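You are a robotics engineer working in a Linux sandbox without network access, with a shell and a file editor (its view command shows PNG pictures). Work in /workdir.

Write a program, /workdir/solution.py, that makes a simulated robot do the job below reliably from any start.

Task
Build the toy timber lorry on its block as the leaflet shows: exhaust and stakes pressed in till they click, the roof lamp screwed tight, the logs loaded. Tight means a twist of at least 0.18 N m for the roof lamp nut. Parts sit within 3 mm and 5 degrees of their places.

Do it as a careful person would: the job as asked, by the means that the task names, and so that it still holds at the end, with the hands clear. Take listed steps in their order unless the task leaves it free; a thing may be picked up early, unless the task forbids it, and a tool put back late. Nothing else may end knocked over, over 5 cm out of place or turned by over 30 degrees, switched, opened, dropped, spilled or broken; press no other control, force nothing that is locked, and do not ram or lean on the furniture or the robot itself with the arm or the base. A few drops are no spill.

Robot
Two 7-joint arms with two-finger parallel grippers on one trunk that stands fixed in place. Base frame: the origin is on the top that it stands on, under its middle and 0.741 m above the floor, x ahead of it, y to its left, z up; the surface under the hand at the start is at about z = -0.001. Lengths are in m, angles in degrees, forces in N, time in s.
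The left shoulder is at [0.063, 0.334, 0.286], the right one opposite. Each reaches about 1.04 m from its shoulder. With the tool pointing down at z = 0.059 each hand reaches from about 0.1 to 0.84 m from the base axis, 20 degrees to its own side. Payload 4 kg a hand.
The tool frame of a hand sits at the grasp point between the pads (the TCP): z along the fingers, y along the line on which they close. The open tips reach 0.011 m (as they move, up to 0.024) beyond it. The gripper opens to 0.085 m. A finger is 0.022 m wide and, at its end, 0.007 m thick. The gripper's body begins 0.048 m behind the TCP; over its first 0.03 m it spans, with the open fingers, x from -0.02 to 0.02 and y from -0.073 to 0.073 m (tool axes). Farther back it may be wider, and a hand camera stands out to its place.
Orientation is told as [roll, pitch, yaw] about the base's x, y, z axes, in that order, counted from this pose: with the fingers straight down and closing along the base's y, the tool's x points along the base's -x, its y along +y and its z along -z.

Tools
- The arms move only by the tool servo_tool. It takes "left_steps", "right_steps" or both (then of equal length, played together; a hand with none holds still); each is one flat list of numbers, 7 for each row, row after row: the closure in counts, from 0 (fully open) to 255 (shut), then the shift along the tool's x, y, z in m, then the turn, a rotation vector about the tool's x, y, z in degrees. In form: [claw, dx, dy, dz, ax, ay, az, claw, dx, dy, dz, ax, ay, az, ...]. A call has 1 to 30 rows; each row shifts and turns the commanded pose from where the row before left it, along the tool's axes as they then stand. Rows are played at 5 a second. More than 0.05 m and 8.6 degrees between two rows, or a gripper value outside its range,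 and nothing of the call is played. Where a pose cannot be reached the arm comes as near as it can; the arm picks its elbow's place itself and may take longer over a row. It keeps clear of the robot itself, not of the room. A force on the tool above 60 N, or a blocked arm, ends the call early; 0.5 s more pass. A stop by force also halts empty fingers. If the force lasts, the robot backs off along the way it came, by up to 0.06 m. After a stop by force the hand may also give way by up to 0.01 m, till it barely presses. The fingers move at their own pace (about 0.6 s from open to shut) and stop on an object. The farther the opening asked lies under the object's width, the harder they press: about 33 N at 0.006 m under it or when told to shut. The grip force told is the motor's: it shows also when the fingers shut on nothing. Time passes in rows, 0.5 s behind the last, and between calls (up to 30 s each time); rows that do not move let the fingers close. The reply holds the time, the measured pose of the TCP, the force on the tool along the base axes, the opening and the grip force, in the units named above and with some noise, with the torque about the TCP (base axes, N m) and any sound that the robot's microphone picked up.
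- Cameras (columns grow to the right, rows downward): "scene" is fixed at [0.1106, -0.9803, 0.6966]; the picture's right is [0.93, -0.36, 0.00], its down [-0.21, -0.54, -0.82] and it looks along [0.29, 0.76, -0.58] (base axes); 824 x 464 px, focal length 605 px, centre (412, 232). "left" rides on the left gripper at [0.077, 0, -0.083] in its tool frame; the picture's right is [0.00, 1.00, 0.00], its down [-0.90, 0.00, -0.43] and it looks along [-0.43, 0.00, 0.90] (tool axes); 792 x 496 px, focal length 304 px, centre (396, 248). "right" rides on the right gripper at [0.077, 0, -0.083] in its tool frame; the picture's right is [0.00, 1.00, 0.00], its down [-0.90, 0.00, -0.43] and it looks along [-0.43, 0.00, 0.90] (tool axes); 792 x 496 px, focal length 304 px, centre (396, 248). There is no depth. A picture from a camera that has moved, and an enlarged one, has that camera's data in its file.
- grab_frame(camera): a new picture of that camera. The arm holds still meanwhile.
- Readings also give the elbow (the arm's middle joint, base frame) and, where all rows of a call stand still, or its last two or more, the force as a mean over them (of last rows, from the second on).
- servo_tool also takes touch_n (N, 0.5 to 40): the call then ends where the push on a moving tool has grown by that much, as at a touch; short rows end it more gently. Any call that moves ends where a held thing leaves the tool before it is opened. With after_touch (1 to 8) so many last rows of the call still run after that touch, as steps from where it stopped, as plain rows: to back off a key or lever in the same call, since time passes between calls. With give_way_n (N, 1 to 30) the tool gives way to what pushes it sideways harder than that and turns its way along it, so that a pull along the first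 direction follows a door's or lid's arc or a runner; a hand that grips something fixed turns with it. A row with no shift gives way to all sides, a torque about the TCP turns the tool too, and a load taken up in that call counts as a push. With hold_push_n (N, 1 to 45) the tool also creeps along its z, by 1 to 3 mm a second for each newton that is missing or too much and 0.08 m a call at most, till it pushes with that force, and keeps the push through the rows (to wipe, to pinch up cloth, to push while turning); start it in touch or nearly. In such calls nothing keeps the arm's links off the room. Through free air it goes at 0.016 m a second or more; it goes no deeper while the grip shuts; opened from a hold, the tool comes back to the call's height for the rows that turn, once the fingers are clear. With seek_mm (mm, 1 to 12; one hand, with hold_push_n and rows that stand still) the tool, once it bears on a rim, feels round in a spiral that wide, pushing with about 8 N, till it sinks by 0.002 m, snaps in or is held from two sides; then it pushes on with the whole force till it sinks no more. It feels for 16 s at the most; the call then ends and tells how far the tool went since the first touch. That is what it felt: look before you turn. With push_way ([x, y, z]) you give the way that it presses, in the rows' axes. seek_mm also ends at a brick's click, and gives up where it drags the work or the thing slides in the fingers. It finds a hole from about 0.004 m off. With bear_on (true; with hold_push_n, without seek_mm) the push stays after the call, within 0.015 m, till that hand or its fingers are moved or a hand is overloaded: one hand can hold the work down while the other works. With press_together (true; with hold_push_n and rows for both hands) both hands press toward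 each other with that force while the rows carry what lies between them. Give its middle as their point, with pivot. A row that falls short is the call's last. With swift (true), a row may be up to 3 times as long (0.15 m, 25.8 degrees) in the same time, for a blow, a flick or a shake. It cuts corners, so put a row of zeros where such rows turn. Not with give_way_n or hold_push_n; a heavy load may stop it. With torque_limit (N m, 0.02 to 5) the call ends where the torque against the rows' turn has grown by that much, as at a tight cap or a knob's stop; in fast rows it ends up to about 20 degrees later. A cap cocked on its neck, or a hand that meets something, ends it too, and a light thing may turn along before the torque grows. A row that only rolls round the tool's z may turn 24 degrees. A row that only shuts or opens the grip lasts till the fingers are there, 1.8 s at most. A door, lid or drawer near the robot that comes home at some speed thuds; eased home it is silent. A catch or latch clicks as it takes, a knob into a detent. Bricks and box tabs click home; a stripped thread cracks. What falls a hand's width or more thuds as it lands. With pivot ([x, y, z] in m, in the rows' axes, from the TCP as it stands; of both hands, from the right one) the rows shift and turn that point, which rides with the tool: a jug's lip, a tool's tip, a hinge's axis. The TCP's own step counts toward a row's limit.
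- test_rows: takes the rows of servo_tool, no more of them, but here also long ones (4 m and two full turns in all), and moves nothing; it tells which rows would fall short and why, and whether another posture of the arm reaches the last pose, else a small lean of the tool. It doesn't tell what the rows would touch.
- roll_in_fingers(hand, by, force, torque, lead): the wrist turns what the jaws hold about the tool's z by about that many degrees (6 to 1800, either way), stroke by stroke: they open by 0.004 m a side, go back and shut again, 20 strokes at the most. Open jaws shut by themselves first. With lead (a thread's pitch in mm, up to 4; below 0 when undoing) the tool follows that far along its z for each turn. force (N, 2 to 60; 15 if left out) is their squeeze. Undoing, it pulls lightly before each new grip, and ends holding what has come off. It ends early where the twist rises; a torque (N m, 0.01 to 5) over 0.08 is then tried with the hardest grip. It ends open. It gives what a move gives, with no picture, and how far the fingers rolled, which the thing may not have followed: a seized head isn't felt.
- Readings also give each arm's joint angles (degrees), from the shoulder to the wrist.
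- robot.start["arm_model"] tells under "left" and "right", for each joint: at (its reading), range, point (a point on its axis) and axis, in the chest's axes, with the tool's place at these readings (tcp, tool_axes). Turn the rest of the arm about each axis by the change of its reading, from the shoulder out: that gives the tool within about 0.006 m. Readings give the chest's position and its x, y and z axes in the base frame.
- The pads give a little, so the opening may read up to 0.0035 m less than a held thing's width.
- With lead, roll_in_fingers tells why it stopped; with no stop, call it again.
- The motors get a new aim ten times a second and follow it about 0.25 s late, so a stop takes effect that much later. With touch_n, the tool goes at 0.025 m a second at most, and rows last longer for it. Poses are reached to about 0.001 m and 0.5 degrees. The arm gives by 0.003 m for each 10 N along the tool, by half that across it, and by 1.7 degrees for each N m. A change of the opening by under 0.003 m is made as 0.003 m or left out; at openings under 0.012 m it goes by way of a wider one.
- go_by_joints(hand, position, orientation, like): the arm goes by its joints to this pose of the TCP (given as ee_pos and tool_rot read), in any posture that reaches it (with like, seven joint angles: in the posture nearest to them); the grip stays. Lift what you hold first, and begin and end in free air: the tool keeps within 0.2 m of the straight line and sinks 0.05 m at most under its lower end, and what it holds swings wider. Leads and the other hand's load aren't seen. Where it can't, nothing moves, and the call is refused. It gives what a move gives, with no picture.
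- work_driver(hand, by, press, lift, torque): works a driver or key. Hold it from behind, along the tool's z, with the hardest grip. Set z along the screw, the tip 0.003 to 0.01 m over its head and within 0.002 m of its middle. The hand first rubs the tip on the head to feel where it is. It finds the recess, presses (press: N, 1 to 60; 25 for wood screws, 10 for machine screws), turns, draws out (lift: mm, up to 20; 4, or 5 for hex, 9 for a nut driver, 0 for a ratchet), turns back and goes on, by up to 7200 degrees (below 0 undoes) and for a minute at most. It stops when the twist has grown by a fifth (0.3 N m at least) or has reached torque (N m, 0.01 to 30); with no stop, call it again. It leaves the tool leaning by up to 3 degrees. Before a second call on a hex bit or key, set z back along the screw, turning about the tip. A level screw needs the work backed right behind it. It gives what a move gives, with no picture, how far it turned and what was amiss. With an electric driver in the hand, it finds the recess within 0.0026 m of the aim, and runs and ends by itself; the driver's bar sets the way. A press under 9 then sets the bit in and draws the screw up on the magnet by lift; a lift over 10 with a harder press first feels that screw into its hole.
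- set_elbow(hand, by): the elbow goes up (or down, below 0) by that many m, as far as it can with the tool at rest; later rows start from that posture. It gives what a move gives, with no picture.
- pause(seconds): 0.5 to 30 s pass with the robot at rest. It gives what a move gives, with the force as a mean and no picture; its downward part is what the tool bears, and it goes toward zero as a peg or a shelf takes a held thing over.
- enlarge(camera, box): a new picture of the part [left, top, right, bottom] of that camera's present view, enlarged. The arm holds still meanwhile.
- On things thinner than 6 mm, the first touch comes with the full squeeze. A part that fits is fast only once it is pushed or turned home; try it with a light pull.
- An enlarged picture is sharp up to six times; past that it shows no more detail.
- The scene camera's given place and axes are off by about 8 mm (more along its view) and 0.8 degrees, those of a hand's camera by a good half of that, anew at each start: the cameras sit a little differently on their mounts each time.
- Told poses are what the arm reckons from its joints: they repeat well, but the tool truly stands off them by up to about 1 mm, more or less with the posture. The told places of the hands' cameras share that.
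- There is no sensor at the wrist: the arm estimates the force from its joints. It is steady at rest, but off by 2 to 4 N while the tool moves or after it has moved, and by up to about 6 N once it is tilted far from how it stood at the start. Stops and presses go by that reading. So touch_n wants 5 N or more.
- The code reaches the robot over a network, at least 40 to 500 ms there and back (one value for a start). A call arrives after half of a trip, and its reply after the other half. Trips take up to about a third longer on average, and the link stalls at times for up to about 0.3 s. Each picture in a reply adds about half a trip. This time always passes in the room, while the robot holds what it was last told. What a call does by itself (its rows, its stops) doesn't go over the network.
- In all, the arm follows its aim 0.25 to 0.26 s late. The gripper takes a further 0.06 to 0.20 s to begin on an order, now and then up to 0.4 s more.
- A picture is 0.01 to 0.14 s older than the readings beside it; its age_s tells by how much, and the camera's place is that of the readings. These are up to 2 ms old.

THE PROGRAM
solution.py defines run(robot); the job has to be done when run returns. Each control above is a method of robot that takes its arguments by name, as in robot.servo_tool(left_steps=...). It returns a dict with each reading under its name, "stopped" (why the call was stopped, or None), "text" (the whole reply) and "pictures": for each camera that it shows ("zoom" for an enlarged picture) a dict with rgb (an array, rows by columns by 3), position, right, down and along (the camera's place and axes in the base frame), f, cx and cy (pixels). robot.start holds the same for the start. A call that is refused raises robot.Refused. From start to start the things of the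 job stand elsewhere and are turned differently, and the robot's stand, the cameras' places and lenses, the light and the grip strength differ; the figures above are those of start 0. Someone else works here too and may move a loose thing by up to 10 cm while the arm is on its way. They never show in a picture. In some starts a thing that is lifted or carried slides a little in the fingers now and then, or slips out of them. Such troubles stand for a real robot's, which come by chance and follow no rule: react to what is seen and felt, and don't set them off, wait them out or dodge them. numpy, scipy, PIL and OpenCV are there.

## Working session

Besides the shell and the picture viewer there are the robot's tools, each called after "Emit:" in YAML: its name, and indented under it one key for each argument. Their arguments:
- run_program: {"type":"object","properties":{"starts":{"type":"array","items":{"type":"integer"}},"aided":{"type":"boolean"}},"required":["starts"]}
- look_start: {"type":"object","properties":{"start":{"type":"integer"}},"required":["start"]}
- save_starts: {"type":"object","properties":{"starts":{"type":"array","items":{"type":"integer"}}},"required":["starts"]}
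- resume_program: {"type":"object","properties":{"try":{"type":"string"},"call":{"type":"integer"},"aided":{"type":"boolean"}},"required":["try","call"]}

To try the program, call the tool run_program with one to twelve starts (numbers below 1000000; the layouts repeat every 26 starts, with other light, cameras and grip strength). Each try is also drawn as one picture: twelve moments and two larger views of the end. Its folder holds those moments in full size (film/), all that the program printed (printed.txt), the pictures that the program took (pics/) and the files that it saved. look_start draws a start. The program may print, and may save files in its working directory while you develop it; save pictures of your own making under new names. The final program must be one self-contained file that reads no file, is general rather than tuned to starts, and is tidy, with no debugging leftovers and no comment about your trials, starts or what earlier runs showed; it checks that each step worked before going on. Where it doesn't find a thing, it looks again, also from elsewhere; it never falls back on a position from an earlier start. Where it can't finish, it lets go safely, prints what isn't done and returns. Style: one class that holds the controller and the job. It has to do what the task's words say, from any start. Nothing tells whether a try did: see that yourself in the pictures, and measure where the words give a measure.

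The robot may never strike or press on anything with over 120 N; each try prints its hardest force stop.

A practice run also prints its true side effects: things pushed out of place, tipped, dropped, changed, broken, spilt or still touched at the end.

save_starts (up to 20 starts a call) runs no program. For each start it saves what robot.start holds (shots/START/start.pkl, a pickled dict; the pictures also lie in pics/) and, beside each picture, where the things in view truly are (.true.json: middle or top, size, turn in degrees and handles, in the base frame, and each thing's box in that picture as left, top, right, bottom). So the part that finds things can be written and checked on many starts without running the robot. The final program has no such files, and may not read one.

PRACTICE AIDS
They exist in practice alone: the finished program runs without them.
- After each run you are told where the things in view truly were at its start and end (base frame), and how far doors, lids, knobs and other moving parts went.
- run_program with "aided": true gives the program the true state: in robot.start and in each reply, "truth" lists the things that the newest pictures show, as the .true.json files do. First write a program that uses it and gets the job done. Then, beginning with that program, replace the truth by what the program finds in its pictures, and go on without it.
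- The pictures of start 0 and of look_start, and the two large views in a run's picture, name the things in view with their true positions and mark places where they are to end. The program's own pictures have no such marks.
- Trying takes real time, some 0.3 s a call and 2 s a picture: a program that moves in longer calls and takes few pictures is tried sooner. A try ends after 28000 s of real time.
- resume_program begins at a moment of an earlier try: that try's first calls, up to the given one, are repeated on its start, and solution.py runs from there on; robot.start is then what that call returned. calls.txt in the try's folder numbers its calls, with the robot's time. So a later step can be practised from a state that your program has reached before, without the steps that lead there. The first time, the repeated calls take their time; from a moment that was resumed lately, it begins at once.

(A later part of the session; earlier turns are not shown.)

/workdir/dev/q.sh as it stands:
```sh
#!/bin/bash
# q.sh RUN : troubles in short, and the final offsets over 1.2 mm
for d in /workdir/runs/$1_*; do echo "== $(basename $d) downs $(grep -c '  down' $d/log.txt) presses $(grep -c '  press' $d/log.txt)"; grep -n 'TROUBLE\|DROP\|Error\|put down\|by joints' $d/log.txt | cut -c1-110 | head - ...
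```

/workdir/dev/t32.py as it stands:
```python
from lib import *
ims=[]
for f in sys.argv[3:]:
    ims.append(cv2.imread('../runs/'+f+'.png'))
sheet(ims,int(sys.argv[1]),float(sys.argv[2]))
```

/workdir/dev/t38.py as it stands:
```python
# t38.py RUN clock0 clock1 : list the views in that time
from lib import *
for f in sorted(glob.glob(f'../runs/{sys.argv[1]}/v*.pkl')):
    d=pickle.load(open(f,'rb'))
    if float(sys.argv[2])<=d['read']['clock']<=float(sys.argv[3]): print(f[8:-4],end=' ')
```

Emit:
run_program:
  starts: [2,4,16,17,18,19,20,21,22,23,24,25]
  aided: true

```text
start 2: the program ran to its end; ended at 1518 s after 752 calls; force stops 0; side effects: none; picture: runs/025_start2/film.png
truly, at the start (base frame, m): building block middle [0.329, -0.007, 0.023], turned -92.0 degrees; lorry underframe middle [0.434, -0.012, 0.053], turned 82.0 degrees; lorry wheel set middle [0.371, 0.177, 0.027], turned -50.0 degrees; lorry wheel set middle [0.412, 0.382, 0.027], turned -86.0 degrees; lorry wheel set middle [0.208, 0.341, 0.027], turned -174.0 degrees; lorry deck middle [0.222, -0.004, 0.014], turned -92.0 degrees; lorry bonnet middle [0.161, 0.169, 0.013], turned 12.0 degrees; lorry cab middle [0.476, 0.216, 0.031], turned -73.0 degrees; toy log middle [0.379, -0.381, 0.012], turned -33.0 degrees; toy log middle [0.122, -0.049, 0.002], turned 52.0 degrees; toy log middle [0.499, -0.291, 0.012], turned -130.0 degrees; roof lamp nut middle [0.267, 0.382, 0.016], turned -30.0 degrees; yellow log stake middle [0.244, -0.189, 0.031], turned -92.0 degrees; yellow log stake middle [0.243, -0.233, 0.031], turned -92.0 degrees; yellow log stake middle [0.242, -0.277, 0.031], turned -92.0 degrees; yellow log stake middle [0.24, -0.321, 0.031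], turned -92.0 degrees
truly, at the end (base frame, m): building block middle [0.33, -0.007, 0.023], turned -92.0 degrees; lorry underframe middle [0.329, -0.007, 0.083], turned -92.0 degrees; lorry wheel set middle [0.331, 0.065, 0.049], turned -92.0 degrees; lorry wheel set middle [0.326, -0.089, 0.049], turned -92.0 degrees; lorry wheel set middle [0.327, -0.038, 0.049], turned -92.0 degrees; lorry deck middle [0.329, -0.008, 0.066], turned -92.0 degrees; lorry bonnet middle [0.332, 0.089, 0.082], turned -92.0 degrees; lorry cab middle [0.331, 0.038, 0.095], turned -92.0 degrees; toy log middle [0.326, -0.065, 0.09], turned 88.0 degrees; toy log middle [0.335, -0.065, 0.076], turned 88.0 degrees; toy log middle [0.318, -0.064, 0.076], turned 88.0 degrees; roof lamp nut middle [0.331, 0.043, 0.134], turned 169.0 degrees; yellow log stake middle [0.351, -0.028, 0.083], turned -170.0 degrees; yellow log stake middle [0.305, -0.027, 0.083], turned -101.0 degrees; yellow log stake middle [0.349, -0.102, 0.083], turned 37.0 degrees; yellow log stake middle [0.303, -0.101, 0.083], turned 37.0 degrees
The lorry is built and loaded.

start 4: the program ran to its end; ended at 1392 s after 718 calls; force stops 0; side effects: none; picture: runs/025_start4/film.png
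truly, at the start (base frame, m): building block middle [0.351, -0.181, 0.024], turned -75.0 degrees; lorry underframe middle [0.467, -0.151, 0.054], turned -75.0 degrees; lorry wheel set middle [0.15, -0.094, 0.023], turned -80.0 degrees; lorry wheel set middle [0.164, 0.043, 0.023], turned -73.0 degrees; lorry wheel set middle [0.261, 0.233, 0.023], turned 81.0 degrees; lorry deck middle [0.193, -0.281, 0.013], turned -100.0 degrees; lorry bonnet middle [0.38, 0.196, 0.019], turned -139.0 degrees; lorry cab middle [0.125, 0.212, 0.028], turned -79.0 degrees; toy log middle [0.368, -0.588, 0.013], turned -111.0 degrees; toy log middle [0.242, -0.481, 0.003], turned 90.0 degrees; toy log middle [0.475, -0.51, 0.013], turned -13.0 degrees; roof lamp nut middle [0.424, 0.031, 0.017], turned -162.0 degrees; yellow log stake middle [0.321, -0.381, 0.032], turned -75.0 degrees; yellow log stake middle [0.332, -0.423, 0.032], turned -75.0 degrees; yellow log stake middle [0.343, -0.466, 0.032], turned -75.0 degrees; yellow log stake middle [0.355, -0.508, 0.032], turned -75.0 degrees
truly, at the end (base frame, m): building block middle [0.351, -0.181, 0.024], turned -75.0 degrees; lorry underframe middle [0.351, -0.181, 0.084], turned -75.0 degrees; lorry wheel set middle [0.332, -0.112, 0.05], turned -75.0 degrees; lorry wheel set middle [0.359, -0.21, 0.05], turned -75.0 degrees; lorry wheel set middle [0.372, -0.26, 0.05], turned 104.0 degrees; lorry deck middle [0.351, -0.181, 0.067], turned -75.0 degrees; lorry bonnet middle [0.326, -0.088, 0.083], turned -75.0 degrees; lorry cab middle [0.34, -0.137, 0.096], turned -75.0 degrees; toy log middle [0.358, -0.238, 0.077], turned -74.0 degrees; toy log middle [0.366, -0.235, 0.091], turned -75.0 degrees; toy log middle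 [0.375, -0.234, 0.077], turned -75.0 degrees; roof lamp nut middle [0.338, -0.133, 0.135], turned -123.0 degrees; yellow log stake middle [0.379, -0.194, 0.084], turned -132.0 degrees; yellow log stake middle [0.335, -0.206, 0.084], turned 136.0 degrees; yellow log stake middle [0.398, -0.265, 0.084], turned -4.0 degrees; yellow log stake middle [0.354, -0.278, 0.084], turned -95.0 degrees
The lorry is built and loaded.

start 16: the program ran to its end; ended at 1841 s after 715 calls; force stops 0; side effects: none; picture: runs/025_start16/film.png
truly, at the start (base frame, m): building block middle [0.34, -0.074, 0.026], turned -90.0 degrees; lorry underframe middle [0.482, -0.07, 0.056], turned 96.0 degrees; lorry wheel set middle [0.354, 0.119, 0.029], turned 117.0 degrees; lorry wheel set middle [0.388, 0.333, 0.024], turned 180.0 degrees; lorry deck middle [0.161, -0.048, 0.013], turned -80.0 degrees; lorry bonnet middle [0.257, 0.37, 0.016], turned -167.0 degrees; lorry cab middle [0.348, 0.216, 0.033], turned -41.0 degrees; toy log middle [0.173, -0.302, 0.004], turned 88.0 degrees; toy log middle [0.252, -0.465, 0.014], turned -138.0 degrees; toy log middle [0.465, -0.415, 0.014], turned 152.0 degrees; roof lamp nut middle [0.671, 0.143, 0.008], turned -164.0 degrees; yellow log stake middle [0.259, -0.259, 0.033], turned -90.0 degrees; yellow log stake middle [0.258, -0.303, 0.033], turned -90.0 degrees; yellow log stake middle [0.258, -0.347, 0.033], turned -90.0 degrees; yellow log stake middle [0.258, -0.391, 0.033], turned -90.0 degrees; exhaust stack middle [0.479, 0.225, 0.046], turned -90.0 degrees
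truly, at the end (base frame, m): building block middle [0.34, -0.074, 0.026], turned -90.0 degrees; lorry underframe middle [0.34, -0.074, 0.086], turned -90.0 degrees; lorry wheel set middle [0.339, -0.104, 0.051], turned 90.0 degrees; lorry wheel set middle [0.339, -0.003, 0.051], turned 90.0 degrees; lorry wheel set middle [0.34, -0.156, 0.051], turned -90.0 degrees; lorry deck middle [0.34, -0.075, 0.069], turned -90.0 degrees; lorry bonnet middle [0.34, 0.022, 0.084], turned -90.0 degrees; lorry cab middle [0.34, -0.029, 0.097], turned -90.0 degrees; toy log middle [0.173, -0.302, 0.004], turned 88.0 degrees; toy log middle [0.332, -0.132, 0.078], turned 90.0 degrees; toy log middle [0.349, -0.131, 0.078], turned 90.0 degrees; roof lamp nut middle [0.34, -0.024, 0.136], turned 109.0 degrees; yellow log stake middle [0.363, -0.095, 0.085], turned 120.0 degrees; yellow log stake middle [0.317, -0.094, 0.085], turned 20.0 degrees; yellow log stake middle [0.363, -0.169, 0.085], turned 90.0 degrees; yellow log stake middle [0.317, -0.168, 0.085], turned 168.0 degrees
Not done: log (the log lies where no hand can grip it)

start 17: the program ran to its end; ended at 1353 s after 686 calls; force stops 0; side effects: none; picture: runs/025_start17/film.png
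truly, at the start (base frame, m): building block middle [0.342, -0.035, 0.023], turned -95.0 degrees; lorry underframe middle [0.469, -0.023, 0.053], turned -97.0 degrees; lorry wheel set middle [0.316, 0.411, 0.022], turned -32.0 degrees; lorry wheel set middle [0.19, 0.289, 0.016], turned 3.0 degrees; lorry wheel set middle [0.292, 0.315, 0.026], turned -95.0 degrees; lorry deck middle [0.235, -0.025, 0.014], turned -95.0 degrees; lorry bonnet middle [0.44, 0.16, 0.017], turned 159.0 degrees; lorry cab middle [0.391, 0.318, 0.03], turned -100.0 degrees; toy log middle [0.135, -0.134, 0.001], turned -110.0 degrees; toy log middle [0.145, -0.267, 0.001], turned 88.0 degrees; toy log middle [0.379, -0.293, 0.011], turned -173.0 degrees; roof lamp nut middle [0.519, 0.166, 0.015], turned -26.0 degrees; yellow log stake middle [0.246, -0.212, 0.03], turned -95.0 degrees; yellow log stake middle [0.242, -0.256, 0.03], turned -95.0 degrees; yellow log stake middle [0.238, -0.3, 0.03], turned -95.0 degrees; yellow log stake middle [0.234, -0.343, 0.03], turned -95.0 degrees
truly, at the end (base frame, m): building block middle [0.342, -0.035, 0.023], turned -95.0 degrees; lorry underframe middle [0.342, -0.035, 0.083], turned -95.0 degrees; lorry wheel set middle [0.336, -0.117, 0.048], turned -94.0 degrees; lorry wheel set middle [0.34, -0.065, 0.048], turned 85.0 degrees; lorry wheel set middle [0.348, 0.037, 0.048], turned -95.0 degrees; lorry deck middle [0.342, -0.035, 0.066], turned -95.0 degrees; lorry bonnet middle [0.35, 0.061, 0.081], turned -95.0 degrees; lorry cab middle [0.346, 0.01, 0.094], turned -95.0 degrees; toy log middle [0.346, -0.092, 0.075], turned 85.0 degrees; toy log middle [0.329, -0.091, 0.075], turned 85.0 degrees; toy log middle [0.337, -0.091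, 0.089], turned 85.0 degrees; roof lamp nut middle [0.346, 0.015, 0.133], turned -96.0 degrees; yellow log stake middle [0.363, -0.057, 0.082], turned 46.0 degrees; yellow log stake middle [0.318, -0.053, 0.082], turned 126.0 degrees; yellow log stake middle [0.357, -0.131, 0.082], turned -35.0 degrees; yellow log stake middle [0.311, -0.127, 0.082], turned 85.0 degrees
The lorry is built and loaded.

start 18: the program ran to its end; ended at 1418 s after 683 calls; force stops 0; side effects: none; picture: runs/025_start18/film.png
truly, at the start (base frame, m): building block middle [0.331, 0.023, 0.025], turned -89.0 degrees; lorry underframe middle [0.475, 0.037, 0.055], turned 104.0 degrees; lorry wheel set middle [0.14, 0.191, 0.019], turned -172.0 degrees; lorry wheel set middle [0.276, 0.424, 0.029], turned 78.0 degrees; lorry wheel set middle [0.243, 0.365, 0.029], turned -89.0 degrees; lorry deck middle [0.224, 0.02, 0.016], turned -89.0 degrees; lorry bonnet middle [0.308, 0.253, 0.02], turned -48.0 degrees; lorry cab middle [0.614, 0.363, 0.023], turned -14.0 degrees; toy log middle [0.095, -0.141, 0.004], turned 58.0 degrees; toy log middle [0.296, -0.364, 0.014], turned 49.0 degrees; roof lamp nut middle [0.444, 0.186, 0.018], turned -140.0 degrees; yellow log stake middle [0.255, -0.164, 0.033], turned -89.0 degrees; yellow log stake middle [0.256, -0.208, 0.033], turned -89.0 degrees; yellow log stake middle [0.256, -0.252, 0.033], turned -89.0 degrees; yellow log stake middle [0.257, -0.296, 0.033], turned -89.0 degrees; exhaust stack middle [0.461, 0.326, 0.046], turned -89.0 degrees
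truly, at the end (base frame, m): building block middle [0.33, 0.023, 0.025], turned -89.0 degrees; lorry underframe middle [0.33, 0.023, 0.085], turned -89.0 degrees; lorry wheel set middle [0.328, 0.094, 0.051], turned -88.0 degrees; lorry wheel set middle [0.332, -0.06, 0.051], turned 92.0 degrees; lorry wheel set middle [0.331, -0.007, 0.051], turned -88.0 degrees; lorry deck middle [0.33, 0.023, 0.068], turned -89.0 degrees; lorry bonnet middle [0.328, 0.119, 0.084], turned -89.0 degrees; lorry cab middle [0.329, 0.068, 0.097], turned -89.0 degrees; toy log middle [0.34, -0.034, 0.078], turned -89.0 degrees; toy log middle [0.324, -0.035, 0.078], turned 92.0 degrees; toy log middle [0.332, -0.036, 0.092], turned 91.0 degrees; roof lamp nut middle [0.329, 0.073, 0.136], turned -130.0 degrees; yellow log stake middle [0.354, 0.003, 0.085], turned -69.0 degrees; yellow log stake middle [0.308, 0.002, 0.085], turned 61.0 degrees; yellow log stake middle [0.355, -0.071, 0.085], turned -139.0 degrees; yellow log stake middle [0.309, -0.072, 0.085], turned 25.0 degrees
The lorry is built and loaded.

start 19: the program ran to its end; ended at 1381 s after 644 calls; force stops 0; side effects: none; picture: runs/025_start19/film.png
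truly, at the start (base frame, m): building block middle [0.363, 0.13, 0.027], turned -104.0 degrees; lorry underframe middle [0.459, 0.102, 0.057], turned -105.0 degrees; lorry wheel set middle [0.158, 0.142, 0.02], turned -74.0 degrees; lorry wheel set middle [0.211, 0.359, 0.02], turned -9.0 degrees; lorry wheel set middle [0.461, 0.624, 0.02], turned -135.0 degrees; lorry deck middle [0.259, 0.155, 0.018], turned -104.0 degrees; lorry bonnet middle [0.624, 0.329, 0.016], turned -172.0 degrees; lorry cab middle [0.483, 0.469, 0.034], turned -108.0 degrees; toy log middle [0.437, -0.183, 0.015], turned -107.0 degrees; toy log middle [0.197, -0.235, 0.015], turned 133.0 degrees; toy log middle [0.366, -0.032, 0.015], turned -11.0 degrees; roof lamp nut middle [0.579, 0.45, 0.019], turned 164.0 degrees; yellow log stake middle [0.241, -0.031, 0.034], turned -104.0 degrees; yellow log stake middle [0.231, -0.074, 0.034], turned -104.0 degrees; yellow log stake middle [0.22, -0.117, 0.034], turned -104.0 degrees; yellow log stake middle [0.21, -0.159, 0.034], turned -104.0 degrees
truly, at the end (base frame, m): building block middle [0.363, 0.13, 0.027], turned -104.0 degrees; lorry underframe middle [0.363, 0.13, 0.087], turned -104.0 degrees; lorry wheel set middle [0.38, 0.199, 0.052], turned 76.0 degrees; lorry wheel set middle [0.356, 0.1, 0.052], turned -104.0 degrees; lorry wheel set middle [0.342, 0.05, 0.052], turned -104.0 degrees; lorry deck middle [0.363, 0.129, 0.07], turned -104.0 degrees; lorry bonnet middle [0.386, 0.223, 0.085], turned -104.0 degrees; lorry cab middle [0.373, 0.173, 0.098], turned -103.0 degrees; toy log middle [0.341, 0.077, 0.079], turned -104.0 degrees; toy log middle [0.349, 0.074, 0.093], turned -104.0 degrees; toy log middle [0.357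, 0.072, 0.079], turned -104.0 degrees; roof lamp nut middle [0.375, 0.178, 0.137], turned 13.0 degrees; yellow log stake middle [0.38, 0.104, 0.086], turned 32.0 degrees; yellow log stake middle [0.336, 0.115, 0.086], turned -74.0 degrees; yellow log stake middle [0.363, 0.033, 0.086], turned 76.0 degrees; yellow log stake middle [0.318, 0.044, 0.086], turned -101.0 degrees
The lorry is built and loaded.

start 20: the program ran to its end; ended at 1583 s after 664 calls; force stops 0; side effects: none; picture: runs/025_start20/film.png
truly, at the start (base frame, m): building block middle [0.357, 0.161, 0.025], turned -100.0 degrees; lorry underframe middle [0.48, 0.151, 0.055], turned -96.0 degrees; lorry wheel set middle [0.161, 0.24, 0.019], turned 4.0 degrees; lorry wheel set middle [0.433, 0.585, 0.024], turned -52.0 degrees; lorry wheel set middle [0.619, 0.443, 0.019], turned -5.0 degrees; lorry deck middle [0.251, 0.181, 0.016], turned -100.0 degrees; lorry bonnet middle [0.432, 0.425, 0.02], turned -13.0 degrees; lorry cab middle [0.229, 0.469, 0.023], turned -4.0 degrees; toy log middle [0.246, -0.186, 0.014], turned 164.0 degrees; toy log middle [0.152, -0.013, 0.011], turned 2.0 degrees; toy log middle [0.491, -0.157, 0.012], turned -1.0 degrees; roof lamp nut middle [0.191, 0.369, 0.008], turned -38.0 degrees; yellow log stake middle [0.244, -0.006, 0.033], turned -100.0 degrees; yellow log stake middle [0.236, -0.049, 0.033], turned -100.0 degrees; yellow log stake middle [0.228, -0.093, 0.033], turned -100.0 degrees; yellow log stake middle [0.22, -0.136, 0.033], turned -100.0 degrees
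truly, at the end (base frame, m): building block middle [0.357, 0.161, 0.025], turned -100.0 degrees; lorry underframe middle [0.357, 0.161, 0.085], turned -100.0 degrees; lorry wheel set middle [0.37, 0.232, 0.051], turned 80.0 degrees; lorry wheel set middle [0.342, 0.08, 0.051], turned 80.0 degrees; lorry wheel set middle [0.351, 0.131, 0.051], turned 80.0 degrees; lorry deck middle [0.357, 0.161, 0.068], turned -100.0 degrees; lorry bonnet middle [0.374, 0.256, 0.084], turned -100.0 degrees; lorry cab middle [0.365, 0.206, 0.097], turned -98.0 degrees; toy log middle [0.347, 0.105, 0.092], turned -101.0 degrees; toy log middle [0.356, 0.103, 0.078], turned -100.0 degrees; toy log middle [0.338, 0.105, 0.078], turned 79.0 degrees; roof lamp nut middle [0.366, 0.21, 0.136], turned -135.0 degrees; yellow log stake middle [0.376, 0.137, 0.085], turned 110.0 degrees; yellow log stake middle [0.331, 0.145, 0.085], turned -100.0 degrees; yellow log stake middle [0.363, 0.064, 0.085], turned 39.0 degrees; yellow log stake middle [0.318, 0.073, 0.085], turned -50.0 degrees
The lorry is built and loaded.

start 21: the program ran to its end; ended at 1971 s after 863 calls; force stops 0; side effects: none; picture: runs/025_start21/film.png
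truly, at the start (base frame, m): building block middle [0.352, -0.133, 0.021], turned -78.0 degrees; lorry underframe middle [0.469, -0.108, 0.051], turned -78.0 degrees; lorry wheel set middle [0.235, 0.036, 0.025], turned -78.0 degrees; lorry wheel set middle [0.117, -0.012, 0.015], turned -99.0 degrees; lorry wheel set middle [0.34, 0.092, 0.025], turned 36.0 degrees; lorry deck middle [0.247, -0.154, 0.012], turned -78.0 degrees; lorry bonnet middle [0.273, 0.261, 0.016], turned 18.0 degrees; lorry cab middle [0.525, 0.206, 0.019], turned -21.0 degrees; toy log middle [0.422, -0.482, 0.01], turned -168.0 degrees; toy log middle [0.536, -0.295, 0.01], turned 86.0 degrees; toy log middle [0.277, -0.411, 0.01], turned 92.0 degrees; roof lamp nut middle [0.399, 0.247, 0.014], turned -49.0 degrees; yellow log stake middle [0.311, -0.33, 0.029], turned -78.0 degrees; yellow log stake middle [0.32, -0.373, 0.029], turned -78.0 degrees; yellow log stake middle [0.328, -0.416, 0.029], turned -78.0 degrees; yellow log stake middle [0.337, -0.459, 0.029], turned -78.0 degrees
truly, at the end (base frame, m): building block middle [0.352, -0.132, 0.021], turned -78.0 degrees; lorry underframe middle [0.352, -0.132, 0.081], turned -78.0 degrees; lorry wheel set middle [0.336, -0.062, 0.047], turned -79.0 degrees; lorry wheel set middle [0.368, -0.213, 0.047], turned 102.0 degrees; lorry wheel set middle [0.358, -0.162, 0.047], turned 101.0 degrees; lorry deck middle [0.352, -0.132, 0.064], turned -78.0 degrees; lorry bonnet middle [0.332, -0.038, 0.08], turned -78.0 degrees; lorry cab middle [0.343, -0.088, 0.093], turned -79.0 degrees; toy log middle [0.363, -0.188, 0.088], turned -78.0 degrees; toy log middle [0.372, -0.186, 0.074], turned 101.0 degrees; toy log middle [0.355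, -0.19, 0.074], turned 102.0 degrees; roof lamp nut middle [0.341, -0.083, 0.132], turned 41.0 degrees; yellow log stake middle [0.378, -0.147, 0.081], turned -127.0 degrees; yellow log stake middle [0.333, -0.156, 0.081], turned 80.0 degrees; yellow log stake middle [0.393, -0.22, 0.081], turned 53.0 degrees; yellow log stake middle [0.348, -0.229, 0.081], turned -79.0 degrees
The lorry is built and loaded.

start 22: the program ran to its end; ended at 1606 s after 780 calls; force stops 0; side effects: none; picture: runs/025_start22/film.png
truly, at the start (base frame, m): building block middle [0.314, -0.008, 0.024], turned -84.0 degrees; lorry underframe middle [0.433, 0.005, 0.054], turned -84.0 degrees; lorry wheel set middle [0.09, 0.201, 0.017], turned 86.0 degrees; lorry wheel set middle [0.231, 0.337, 0.027], turned 172.0 degrees; lorry wheel set middle [0.327, 0.401, 0.027], turned 86.0 degrees; lorry deck middle [0.154, -0.012, 0.013], turned 109.0 degrees; lorry bonnet middle [0.468, 0.344, 0.015], turned -173.0 degrees; lorry cab middle [0.34, 0.21, 0.031], turned -116.0 degrees; toy log middle [0.497, -0.277, 0.012], turned -95.0 degrees; toy log middle [0.385, -0.335, 0.013], turned -60.0 degrees; toy log middle [0.418, -0.16, 0.012], turned -176.0 degrees; roof lamp nut middle [0.451, 0.195, 0.016], turned -8.0 degrees; yellow log stake middle [0.255, -0.2, 0.031], turned -84.0 degrees; yellow log stake middle [0.26, -0.244, 0.031], turned -84.0 degrees; yellow log stake middle [0.264, -0.288, 0.031], turned -84.0 degrees; exhaust stack middle [0.417, 0.305, 0.044], turned -84.0 degrees
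truly, at the end (base frame, m): building block middle [0.315, -0.008, 0.024], turned -84.0 degrees; lorry underframe middle [0.315, -0.008, 0.084], turned -84.0 degrees; lorry wheel set middle [0.307, 0.063, 0.049], turned 97.0 degrees; lorry wheel set middle [0.318, -0.038, 0.049], turned -83.0 degrees; lorry wheel set middle [0.324, -0.09, 0.049], turned 96.0 degrees; lorry deck middle [0.315, -0.009, 0.067], turned -84.0 degrees; lorry bonnet middle [0.305, 0.087, 0.082], turned -84.0 degrees; lorry cab middle [0.31, 0.036, 0.095], turned -84.0 degrees; toy log middle [0.321, -0.065, 0.09], turned -84.0 degrees; toy log middle [0.313, -0.068, 0.076], turned -84.0 degrees; toy log middle [0.33, -0.064, 0.076], turned 96.0 degrees; roof lamp nut middle [0.309, 0.041, 0.134], turned -18.0 degrees; yellow log stake middle [0.34, -0.026, 0.083], turned 160.0 degrees; yellow log stake middle [0.294, -0.031, 0.083], turned 56.0 degrees; yellow log stake middle [0.348, -0.1, 0.083], turned -118.0 degrees; yellow log stake middle [0.302, -0.105, 0.083], turned -116.0 degrees
The lorry is built and loaded.

start 23: the program ran to its end; ended at 1375 s after 669 calls; force stops 0; side effects: none; picture: runs/025_start23/film.png
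truly, at the start (base frame, m): building block middle [0.323, 0.054, 0.024], turned -94.0 degrees; lorry underframe middle [0.439, 0.078, 0.054], turned 76.0 degrees; lorry wheel set middle [0.257, 0.248, 0.028], turned -94.0 degrees; lorry wheel set middle [0.405, 0.292, 0.028], turned 19.0 degrees; lorry wheel set middle [0.422, 0.436, 0.027], turned 34.0 degrees; lorry deck middle [0.216, 0.062, 0.015], turned -94.0 degrees; lorry bonnet middle [0.243, 0.498, 0.015], turned -82.0 degrees; lorry cab middle [0.164, 0.389, 0.027], turned 143.0 degrees; toy log middle [0.118, -0.037, 0.003], turned -103.0 degrees; toy log middle [0.428, -0.207, 0.013], turned -158.0 degrees; toy log middle [0.265, -0.308, 0.013], turned -18.0 degrees; roof lamp nut middle [0.584, 0.413, 0.007], turned 121.0 degrees; yellow log stake middle [0.229, -0.124, 0.032], turned -94.0 degrees; yellow log stake middle [0.225, -0.168, 0.032], turned -94.0 degrees; yellow log stake middle [0.222, -0.212, 0.032], turned -94.0 degrees; yellow log stake middle [0.219, -0.256, 0.032], turned -94.0 degrees
truly, at the end (base frame, m): building block middle [0.323, 0.054, 0.024], turned -94.0 degrees; lorry underframe middle [0.322, 0.054, 0.084], turned -94.0 degrees; lorry wheel set middle [0.329, 0.125, 0.05], turned -94.0 degrees; lorry wheel set middle [0.321, 0.023, 0.05], turned 86.0 degrees; lorry wheel set middle [0.316, -0.028, 0.05], turned 86.0 degrees; lorry deck middle [0.323, 0.054, 0.067], turned -94.0 degrees; lorry bonnet middle [0.33, 0.15, 0.083], turned -94.0 degrees; lorry cab middle [0.326, 0.099, 0.096], turned -95.0 degrees; toy log middle [0.327, -0.003, 0.077], turned -95.0 degrees; toy log middle [0.31, -0.002, 0.077], turned -94.0 degrees; toy log middle [0.318, -0.002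, 0.091], turned 85.0 degrees; roof lamp nut middle [0.326, 0.103, 0.135], turned 78.0 degrees; yellow log stake middle [0.344, 0.032, 0.084], turned 57.0 degrees; yellow log stake middle [0.298, 0.035, 0.084], turned -124.0 degrees; yellow log stake middle [0.338, -0.042, 0.084], turned 129.0 degrees; yellow log stake middle [0.292, -0.038, 0.084], turned -55.0 degrees
The lorry is built and loaded.

start 24: the program ran to its end; ended at 1297 s after 661 calls; force stops 0; side effects: none; picture: runs/025_start24/film.png
truly, at the start (base frame, m): building block middle [0.332, 0.032, 0.022], turned -91.0 degrees; lorry underframe middle [0.444, 0.008, 0.052], turned -100.0 degrees; lorry wheel set middle [0.126, 0.032, 0.016], turned -79.0 degrees; lorry wheel set middle [0.179, 0.294, 0.021], turned -157.0 degrees; lorry wheel set middle [0.31, 0.44, 0.026], turned 87.0 degrees; lorry deck middle [0.225, 0.034, 0.013], turned -91.0 degrees; lorry bonnet middle [0.343, 0.249, 0.017], turned -124.0 degrees; lorry cab middle [0.111, 0.175, 0.02], turned -138.0 degrees; toy log middle [0.15, -0.123, 0.007], turned -162.0 degrees; toy log middle [0.186, -0.237, 0.011], turned -57.0 degrees; toy log middle [0.377, -0.342, 0.011], turned -84.0 degrees; roof lamp nut middle [0.509, 0.305, 0.015], turned -3.0 degrees; yellow log stake middle [0.249, -0.152, 0.03], turned -91.0 degrees; yellow log stake middle [0.249, -0.196, 0.03], turned -91.0 degrees; yellow log stake middle [0.248, -0.24, 0.03], turned -91.0 degrees; yellow log stake middle [0.248, -0.284, 0.03], turned -91.0 degrees
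truly, at the end (base frame, m): building block middle [0.332, 0.032, 0.022], turned -91.0 degrees; lorry underframe middle [0.332, 0.032, 0.082], turned -90.0 degrees; lorry wheel set middle [0.333, 0.104, 0.048], turned 90.0 degrees; lorry wheel set middle [0.331, 0.002, 0.048], turned -90.0 degrees; lorry wheel set middle [0.332, -0.049, 0.048], turned -90.0 degrees; lorry deck middle [0.332, 0.033, 0.065], turned -90.0 degrees; lorry bonnet middle [0.332, 0.129, 0.081], turned -90.0 degrees; lorry cab middle [0.332, 0.078, 0.094], turned -90.0 degrees; toy log middle [0.34, -0.024, 0.075], turned 90.0 degrees; toy log middle [0.323, -0.025, 0.075], turned 90.0 degrees; toy log middle [0.331, -0.024, 0.089], turned -90.0 degrees; roof lamp nut middle [0.332, 0.082, 0.133], turned -95.0 degrees; yellow log stake middle [0.355, 0.012, 0.082], turned 30.0 degrees; yellow log stake middle [0.309, 0.013, 0.082], turned -167.0 degrees; yellow log stake middle [0.354, -0.062, 0.082], turned -150.0 degrees; yellow log stake middle [0.308, -0.061, 0.082], turned 171.0 degrees
The lorry is built and loaded.

start 25: the program ran to its end; ended at 1375 s after 696 calls; force stops 0; side effects: none; picture: runs/025_start25/film.png
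truly, at the start (base frame, m): building block middle [0.339, -0.033, 0.029], turned -102.0 degrees; lorry underframe middle [0.457, -0.057, 0.059], turned -102.0 degrees; lorry wheel set middle [0.175, 0.135, 0.023], turned 144.0 degrees; lorry wheel set middle [0.331, 0.331, 0.033], turned -13.0 degrees; lorry wheel set middle [0.191, 0.246, 0.023], turned 78.0 degrees; lorry deck middle [0.235, -0.012, 0.02], turned -102.0 degrees; lorry bonnet middle [0.608, 0.186, 0.014], turned -43.0 degrees; lorry cab middle [0.463, 0.171, 0.037], turned 16.0 degrees; toy log middle [0.323, -0.4, 0.018], turned 147.0 degrees; toy log middle [0.413, -0.24, 0.018], turned 124.0 degrees; toy log middle [0.119, -0.192, 0.008], turned 107.0 degrees; roof lamp nut middle [0.441, 0.374, 0.022], turned 17.0 degrees; yellow log stake middle [0.224, -0.198, 0.037], turned -102.0 degrees; yellow log stake middle [0.215, -0.241, 0.037], turned -102.0 degrees; yellow log stake middle [0.206, -0.284, 0.037], turned -102.0 degrees; yellow log stake middle [0.198, -0.328, 0.037], turned -102.0 degrees
truly, at the end (base frame, m): building block middle [0.34, -0.033, 0.029], turned -102.0 degrees; lorry underframe middle [0.339, -0.033, 0.089], turned -102.0 degrees; lorry wheel set middle [0.355, 0.038, 0.055], turned -102.0 degrees; lorry wheel set middle [0.323, -0.114, 0.055], turned 78.0 degrees; lorry wheel set middle [0.333, -0.063, 0.055], turned 78.0 degrees; lorry deck middle [0.339, -0.033, 0.072], turned -102.0 degrees; lorry bonnet middle [0.359, 0.062, 0.088], turned -102.0 degrees; lorry cab middle [0.349, 0.011, 0.101], turned -102.0 degrees; toy log middle [0.328, -0.088, 0.096], turned -102.0 degrees; toy log middle [0.336, -0.09, 0.082], turned 78.0 degrees; toy log middle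 [0.319, -0.089, 0.082], turned -102.0 degrees; roof lamp nut middle [0.35, 0.016, 0.14], turned 130.0 degrees; yellow log stake middle [0.358, -0.057, 0.089], turned -118.0 degrees; yellow log stake middle [0.313, -0.048, 0.089], turned -38.0 degrees; yellow log stake middle [0.343, -0.13, 0.089], turned -131.0 degrees; yellow log stake middle [0.298, -0.12, 0.089], turned -151.0 degrees
The lorry is built and loaded.
```

```bash
cd /workdir/dev; ./q.sh 025 8; awk '/STEP log/{n++} n>=3' ../runs/025_start16/log.txt | head -24 | cut -c1-200
```

```text
== 025_start16 downs 27 presses 0
340:[623 1243s c116] TROUBLE the log lies where no hand can grip it 
348:[633 1296s c155] TROUBLE the log lies where no hand can grip it 
356:[641 1347s c192] TROUBLE the log lies where no hand can grip it 
364:[649 1397s c230] TROUBLE the log lies where no hand can grip it 
372:[657 1448s c267] TROUBLE the log lies where no hand can grip it 
380:[665 1499s c304] TROUBLE the log lies where no hand can grip it 
388:[673 1549s c342] TROUBLE the log lies where no hand can grip it 
396:[681 1600s c380] TROUBLE the log lies where no hand can grip it 
    [85 195s c29] SITS underframe -0.4 0.2 1.4  -0.1 -0.1 -0.1 0.91
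    [334 585s c43] SITS cab -0.3 -0.9 0.9  -0.3 -0.0 -0.1 0.97
    [382 845s c49] SITS nut 1.2 0.1 -0.4  0.5 -1.8 -0.0 0.88
== 025_start17 downs 29 presses 0
301:[552 1104s c62] TROUBLE the fingers do not get down to the log 
342:[631 1236s c76] TROUBLE the log is not where it was 
    [684 1342s c81] SITS log 0.9 1.3 1.1  0.0 -2.1 -0.2 0.68
    [684 1342s c81] SITS log 1.3 1.2 -0.1  -0.0 0.2 -0.1 0.66
== 025_start18 downs 25 presses 0
138:[262 515s c38] TROUBLE the fingers have not got the bonnet 
143:[274 535s c40] TROUBLE the bonnet is not where it was 
185:[363 690s c49] TROUBLE the nut is not where it was 
300:[565 1197s c63] TROUBLE the log is not where it was 
    [679 1401s c79] SITS underframe 0.0 0.0 0.0  0.0 0.0 0.0 0.00
    [679 1401s c79] SITS wheel set 0.1 1.5 -1.1  0.1 -0.0 1.2 0.86
    [679 1401s c80] SITS log 0.8 -0.1 1.0  -0.0 -2.3 1.6 0.55
== 025_start19 downs 25 presses 1
    [641 1368s c77] SITS underframe 0.0 0.0 0.0  -0.0 0.0 0.0 0.00
    [641 1368s c77] SITS wheel set 0.8 1.5 0.7  -0.1 -0.0 -0.2 0.84
    [641 1368s c78] SITS log 0.8 1.0 1.4  -0.0 -2.7 1.3 0.62
    [641 1368s c78] SITS log 1.4 1.2 0.1  0.0 -0.2 -0.2 0.82
== 025_start2 downs 49 presses 0
233:[434 791s c53] put down at (446.8 1.1 2.7 | -0.0 -0.0 -141.6) tool (451.2 4.5 33.7 | -180.0 15.0 38.4)
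    [749 1505s c81] SITS wheel set 0.9 0.4 -1.2  0.1 -0.0 0.1 0.87
    [749 1505s c81] SITS wheel set 0.1 1.7 0.4  0.2 -0.0 0.2 0.82
    [749 1505s c81] SITS wheel set 1.0 1.8 0.8  0.2 0.0 -0.2 0.78
    [749 1505s c82] SITS log 0.2 0.0 1.6  0.0 -0.7 -0.7 0.66
    [749 1505s c82] SITS log -1.0 1.1 -0.0  0.0 -0.1 -0.0 0.50
== 025_start20 downs 25 presses 0
183:[351 767s c56] put down at (437.2 -0.6 4.5 | -0.0 0.0 -70.6) tool (435.4 4.6 35.8 | 180.0 -15.0 -70.6)
    [661 1567s c84] SITS log -0.7 -0.5 1.1  0.0 -0.1 -0.3 0.75
== 025_start21 downs 32 presses 0
84:[163 371s c36] TROUBLE the fingers have not got the wheel set 
89:[174 387s c37] TROUBLE the wheel set is not where it was 
132:[262 563s c41] DROPPED exhaust [ 0.42  -0.011  0.127]
135:[271 579s c43] TROUBLE the exhaust slipped out 
147:[295 635s c50] put down at (437.6 32.6 7.0 | 118.1 -90.0 -16.5) tool (445.2 -4.1 29.4 | -180.0 -0.0 101.6)
159:[321 690s c53] DROPPED exhaust [ 0.444 -0.113  0.137]
162:[331 708s c55] TROUBLE the exhaust slipped out 
167:[341 727s c58] TROUBLE the exhaust is not where it was 
    [861 1960s c99] SITS underframe 0.0 0.0 0.0  -0.0 0.0 -0.0 0.00
    [861 1960s c99] SITS wheel set -0.1 1.3 -0.5  -0.2 0.0 0.1 0.86
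    [861 1960s c100] SITS wheel set 0.3 1.1 0.7  -0.1 0.0 0.3 0.83
== 025_start22 downs 63 presses 2
    [778 1593s c71] SITS underframe 0.0 0.0 0.0  0.0 0.0 0.0 0.00
    [778 1593s c72] SITS log 0.4 -0.1 1.2  0.0 0.0 0.1 0.76
    [778 1593s c72] SITS log -1.0 0.9 -0.5  0.0 0.0 0.2 0.82
== 025_start23 downs 34 presses 1
    [667 1363s c68] SITS underframe 0.0 0.0 0.0  -0.0 0.0 -0.0 0.00
    [667 1363s c69] SITS log 1.4 1.0 -0.1  0.0 0.1 0.0 0.78
    [667 1363s c69] SITS log 2.0 0.3 0.4  0.0 -0.2 -0.2 0.52
== 025_start24 downs 26 presses 0
297:[546 1091s c56] TROUBLE the log lies badly in the fingers 
    [658 1283s c71] SITS underframe 0.0 0.0 0.0  0.0 0.0 0.0 0.00
== 025_start25 downs 31 presses 1
89:[174 360s c38] DROPPED wheel set [ 0.314 -0.084  0.159]
92:[184 375s c38] TROUBLE the wheel set slipped out 
    [692 1360s c74] SITS underframe 0.1 -1.4 -0.1  0.2 -0.1 -0.2 0.84
    [692 1360s c74] SITS bonnet 0.3 -0.7 -1.0  -0.1 0.1 -0.4 0.95
    [692 1360s c74] SITS log -1.6 1.0 -0.1  -0.0 1.3 -0.9 0.79
== 025_start4 downs 26 presses 0
101:[190 350s c37] DROPPED deck [ 0.193 -0.274  0.069]
104:[199 367s c45] TROUBLE the deck slipped out 
112:[214 389s c48] DROPPED deck [ 0.25  -0.214  0.153]
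115:[223 399s c49] TROUBLE the deck slipped out 
356:[664 1289s c112] DROPPED log [ 0.242 -0.487  0.041]
359:[673 1304s c113] TROUBLE the log slipped out 
    [716 1381s c119] SITS underframe 0.0 0.0 0.0  -0.0 0.0 -0.0 0.00
    [716 1381s c120] SITS log -3.0 0.6 -0.7  0.0 -1.8 -0.5 0.67
    [716 1381s c120] SITS log 1.2 -1.1 0.1  -0.0 -0.0 0.2 0.60
[605 1186s c75] === STEP log [-0.057  0.     0.086]
[605 1186s c78] plan log left 12.3 grip (14.0 -0.0 -23.3 | 0.0 -15.0 180.0) pick (171.0 -315.2 27.0 | 180.0 15.0 88.0) put (339.6 -117.7 116.0 | 179.8 15.0 -90.3) 23
[613 1211s c78] refit log (172.2 -301.6 3.5 | 0.0 -0.0 88.1) share 0.91 rating 1.16 [(63, 0)] err [-0.8  0.4 -0.5] yaw -180 tilt 34
[613 1211s c85] plan log NONE
[616 1221s c85] refit log (172.1 -301.7 3.5 | -0.0 -0.0 88.1) share 0.97 rating 1.22 [(70, 0)] err [-0.9  0.3 -0.5] yaw -180 tilt 34
[623 1243s c85] refit log (172.6 -301.6 4.0 | 0.0 0.0 88.1) share 0.94 rating 1.19 [(133, 0)] err [-0.4  0.4  0. ] yaw -180 tilt 34
[623 1243s c93] plan log NONE
[623 1243s c100] plan log NONE
[623 1243s c108] plan log NONE
[623 1243s c116] plan log NONE
[623 1243s c116] TROUBLE the log lies where no hand can grip it 
[623 1243s c124] plan log NONE
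[628 1284s c124] refit log (172.6 -302.3 4.0 | -0.0 0.0 88.0) share 0.94 rating 1.17 [(67, 0)] err [-0.4 -0.3 -0. ] yaw -180 tilt 34
[633 1296s c124] refit log (172.9 -301.7 4.1 | 0.0 0.0 88.0) share 0.95 rating 1.20 [(139, 0)] err [-0.1  0.3  0.1] yaw -180 tilt 34
[633 1296s c132] plan log NONE
[633 1296s c140] plan log NONE
[633 1296s c147] plan log NONE
[633 1296s c155] plan log NONE
[633 1296s c155] TROUBLE the log lies where no hand can grip it 
[633 1296s c162] plan log NONE
[637 1336s c163] refit log (172.6 -302.1 3.9 | 0.0 0.0 88.0) share 0.95 rating 1.18 [(69, 0)] err [-0.4 -0.1 -0.1] yaw -180 tilt 34
[641 1347s c163] refit log (173.1 -301.9 4.0 | -0.0 0.0 88.0) share 0.96 rating 1.21 [(141, 0)] err [ 0.1  0.1 -0. ] yaw 180 tilt 34
[641 1347s c170] plan log NONE
[641 1347s c177] plan log NONE
```

View /workdir/runs/025_start16/film.png

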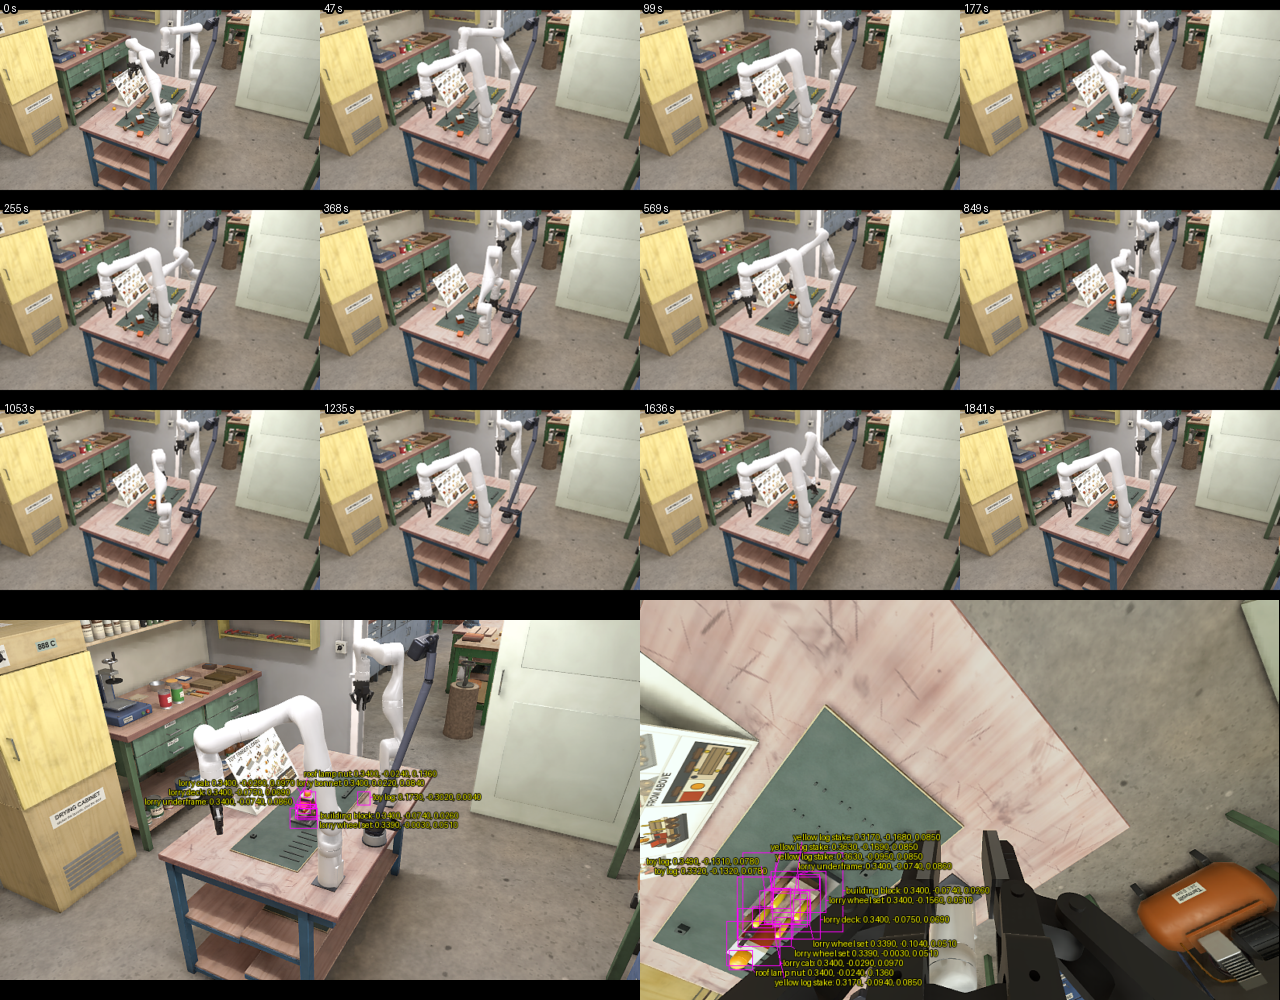

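```bash
cd /workdir/dev; grep '] board (' ../runs/025_start16/log.txt; V=$(python t38.py 025_start16 1200 1250); python t32.py 3 0.55 $V; cat t22.py; cat t36.py
```

```text
[43 103s c4] board (354.1 -73.9 4.8 | -0.0 0.0 -90.5) 0.8810832909676068 leaflet (79.5 215.9 -6.5 | 59.6 0.0 0.1) 0.8115917540682084
# offline planning on true layouts
from lib import *
class Off(LorryBuilder):
    def log(s,*a):
        if s.verbose: print('   ',*a)
def make(s):
    st=pickle.load(open(f'/workdir/shots/{s}/start.pkl','rb'));R=SimpleNamespace(start=st);b=Off(R);b.verbose=False;T=shot_truth(s);b.board=true_board(T)
    b.floor=[(BOARD,b.board),(TABLE,raised(b.board,-.01))];b.fixtures=[(STAND,np.eye(4)),(LEAFLET,b.board@shift(0,.193,-.004)@turn(X,60.4))]+b.floor
    for t in T:
        if t['name'] in NAMES:
            k,P=truth_pose(t)
            if k not in('nut','wheel set') and 5<t['tilt']<40 and k!='log': pass
            b.things.append(SimpleNamespace(kind=k,shape=SHAPES[k],pose=P,placed=k=='block',clear=True,tries=0,t=t))
    if not b.of_kind('exhaust'): b.things.append(SimpleNamespace(kind='exhaust',shape=SHAPES['exhaust'],pose=b.board@SOCKETS['exhaust'][0],placed=False,t={'tilt':0}))
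    return b
if __name__=='__main__':
  for s in map(int,sys.argv[1:]):
    b=make(s);out=[];t0=time.time()
    for step in b.steps:
        loose=sorted([t for t in b.of_kind(step.kind) if not t.placed],key=lambda t:offset(t.pose,b.seat(step))[0])
        if not loose:
            out.append(step.kind[:3]+'?');th=SimpleNamespace(kind=step.kind,shape=SHAPES[step.kind]);b.things.append(th)
        else:
            for th in loose:
                p=b.plan(th,b.seat_wish(step))
                if p: break
            if p: out.append('%s%s%.0f'%(step.kind[:3],p.hand[0].upper(),p.cost))
            else:
                th=loose[0];p=b.plan(th,b.rest_wish(th,2,symmetries(th.kind)[::9]));out.append('%s**%s(t%d)'%(step.kind[:3],p and round(p.cost),th.t['tilt']))
        th.pose=b.seat(step);th.placed=True
    print(s,'%.0fs'%(time.time()-t0),' '.join(out),flush=True)
from t22 import *
import warnings;warnings.filterwarnings('ignore',message='Gimbal')
rng=np.random.default_rng(int(sys.argv[1]))
for s in map(int,sys.argv[2:]):
    b=make(s);out=[];t0=time.time()
    for step in b.steps:
        loose=[t for t in b.of_kind(step.kind) if not t.placed]
        if not loose: th=SimpleNamespace(kind=step.kind,shape=SHAPES[step.kind]);b.things.append(th)
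        else:
            th=loose[0];p0=th.pose[:3,3].copy()
            if th.kind in ('underframe','exhaust','stake','cab','bonnet','nut'):
              for k in range(200):
                face=rng.choice(list(RESTS[th.kind])[1:]);u=rng.uniform(0,1);xy=p0*u+b.seat(step)[:3,3]*(1-u)+rng.normal(0,.03,3);xy[2]=b.board[2,3]
                th.pose=shift(*xy)@turn(Z,rng.uniform(0,360))@resting(th.shape,FACES[face])
                pts=apply(th.pose,skin_of(th.kind))
                if np.abs(top_of(b.bodies(th),pts)-xy[2]).max()<1e-3: break
              t=time.time();p=b.plan(th,b.seat_wish(step));o='%s f%d k%d at %s '%(th.kind,face,k,(th.pose[:2,3]*1e3).round())
              lean=lambda T:round(np.degrees(np.arccos(np.clip(-T[2,2],-1,1))))
              if p: o+='direct %.0f lean %d %d'%(p.cost,lean(p.tool),lean(p.goal@p.grip))
              else:
                for n in range(4):
                    th.tries+=1
                    p=b.plan(th,b.rest_wish(th,2,symmetries(th.kind)[::9]))
                    if not p: o+='STUCK';break
                    o+='restage %.0f lean %d %d up %.0f %s %s, '%(p.cost,lean(p.tool),lean(p.goal@p.grip),p.goal[2,2],p.hand[0],(p.goal[:2,3]*1e3).round());th.pose=p.goal
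                    p=b.plan(th,b.seat_wish(step))
                    if p: o+='direct %.0f lean %d %d'%(p.cost,lean(p.tool),lean(p.goal@p.grip));break
              print(s,o,'%.0fs'%(time.time()-t),flush=True)
        th.pose=b.seat(step);th.placed=True
```

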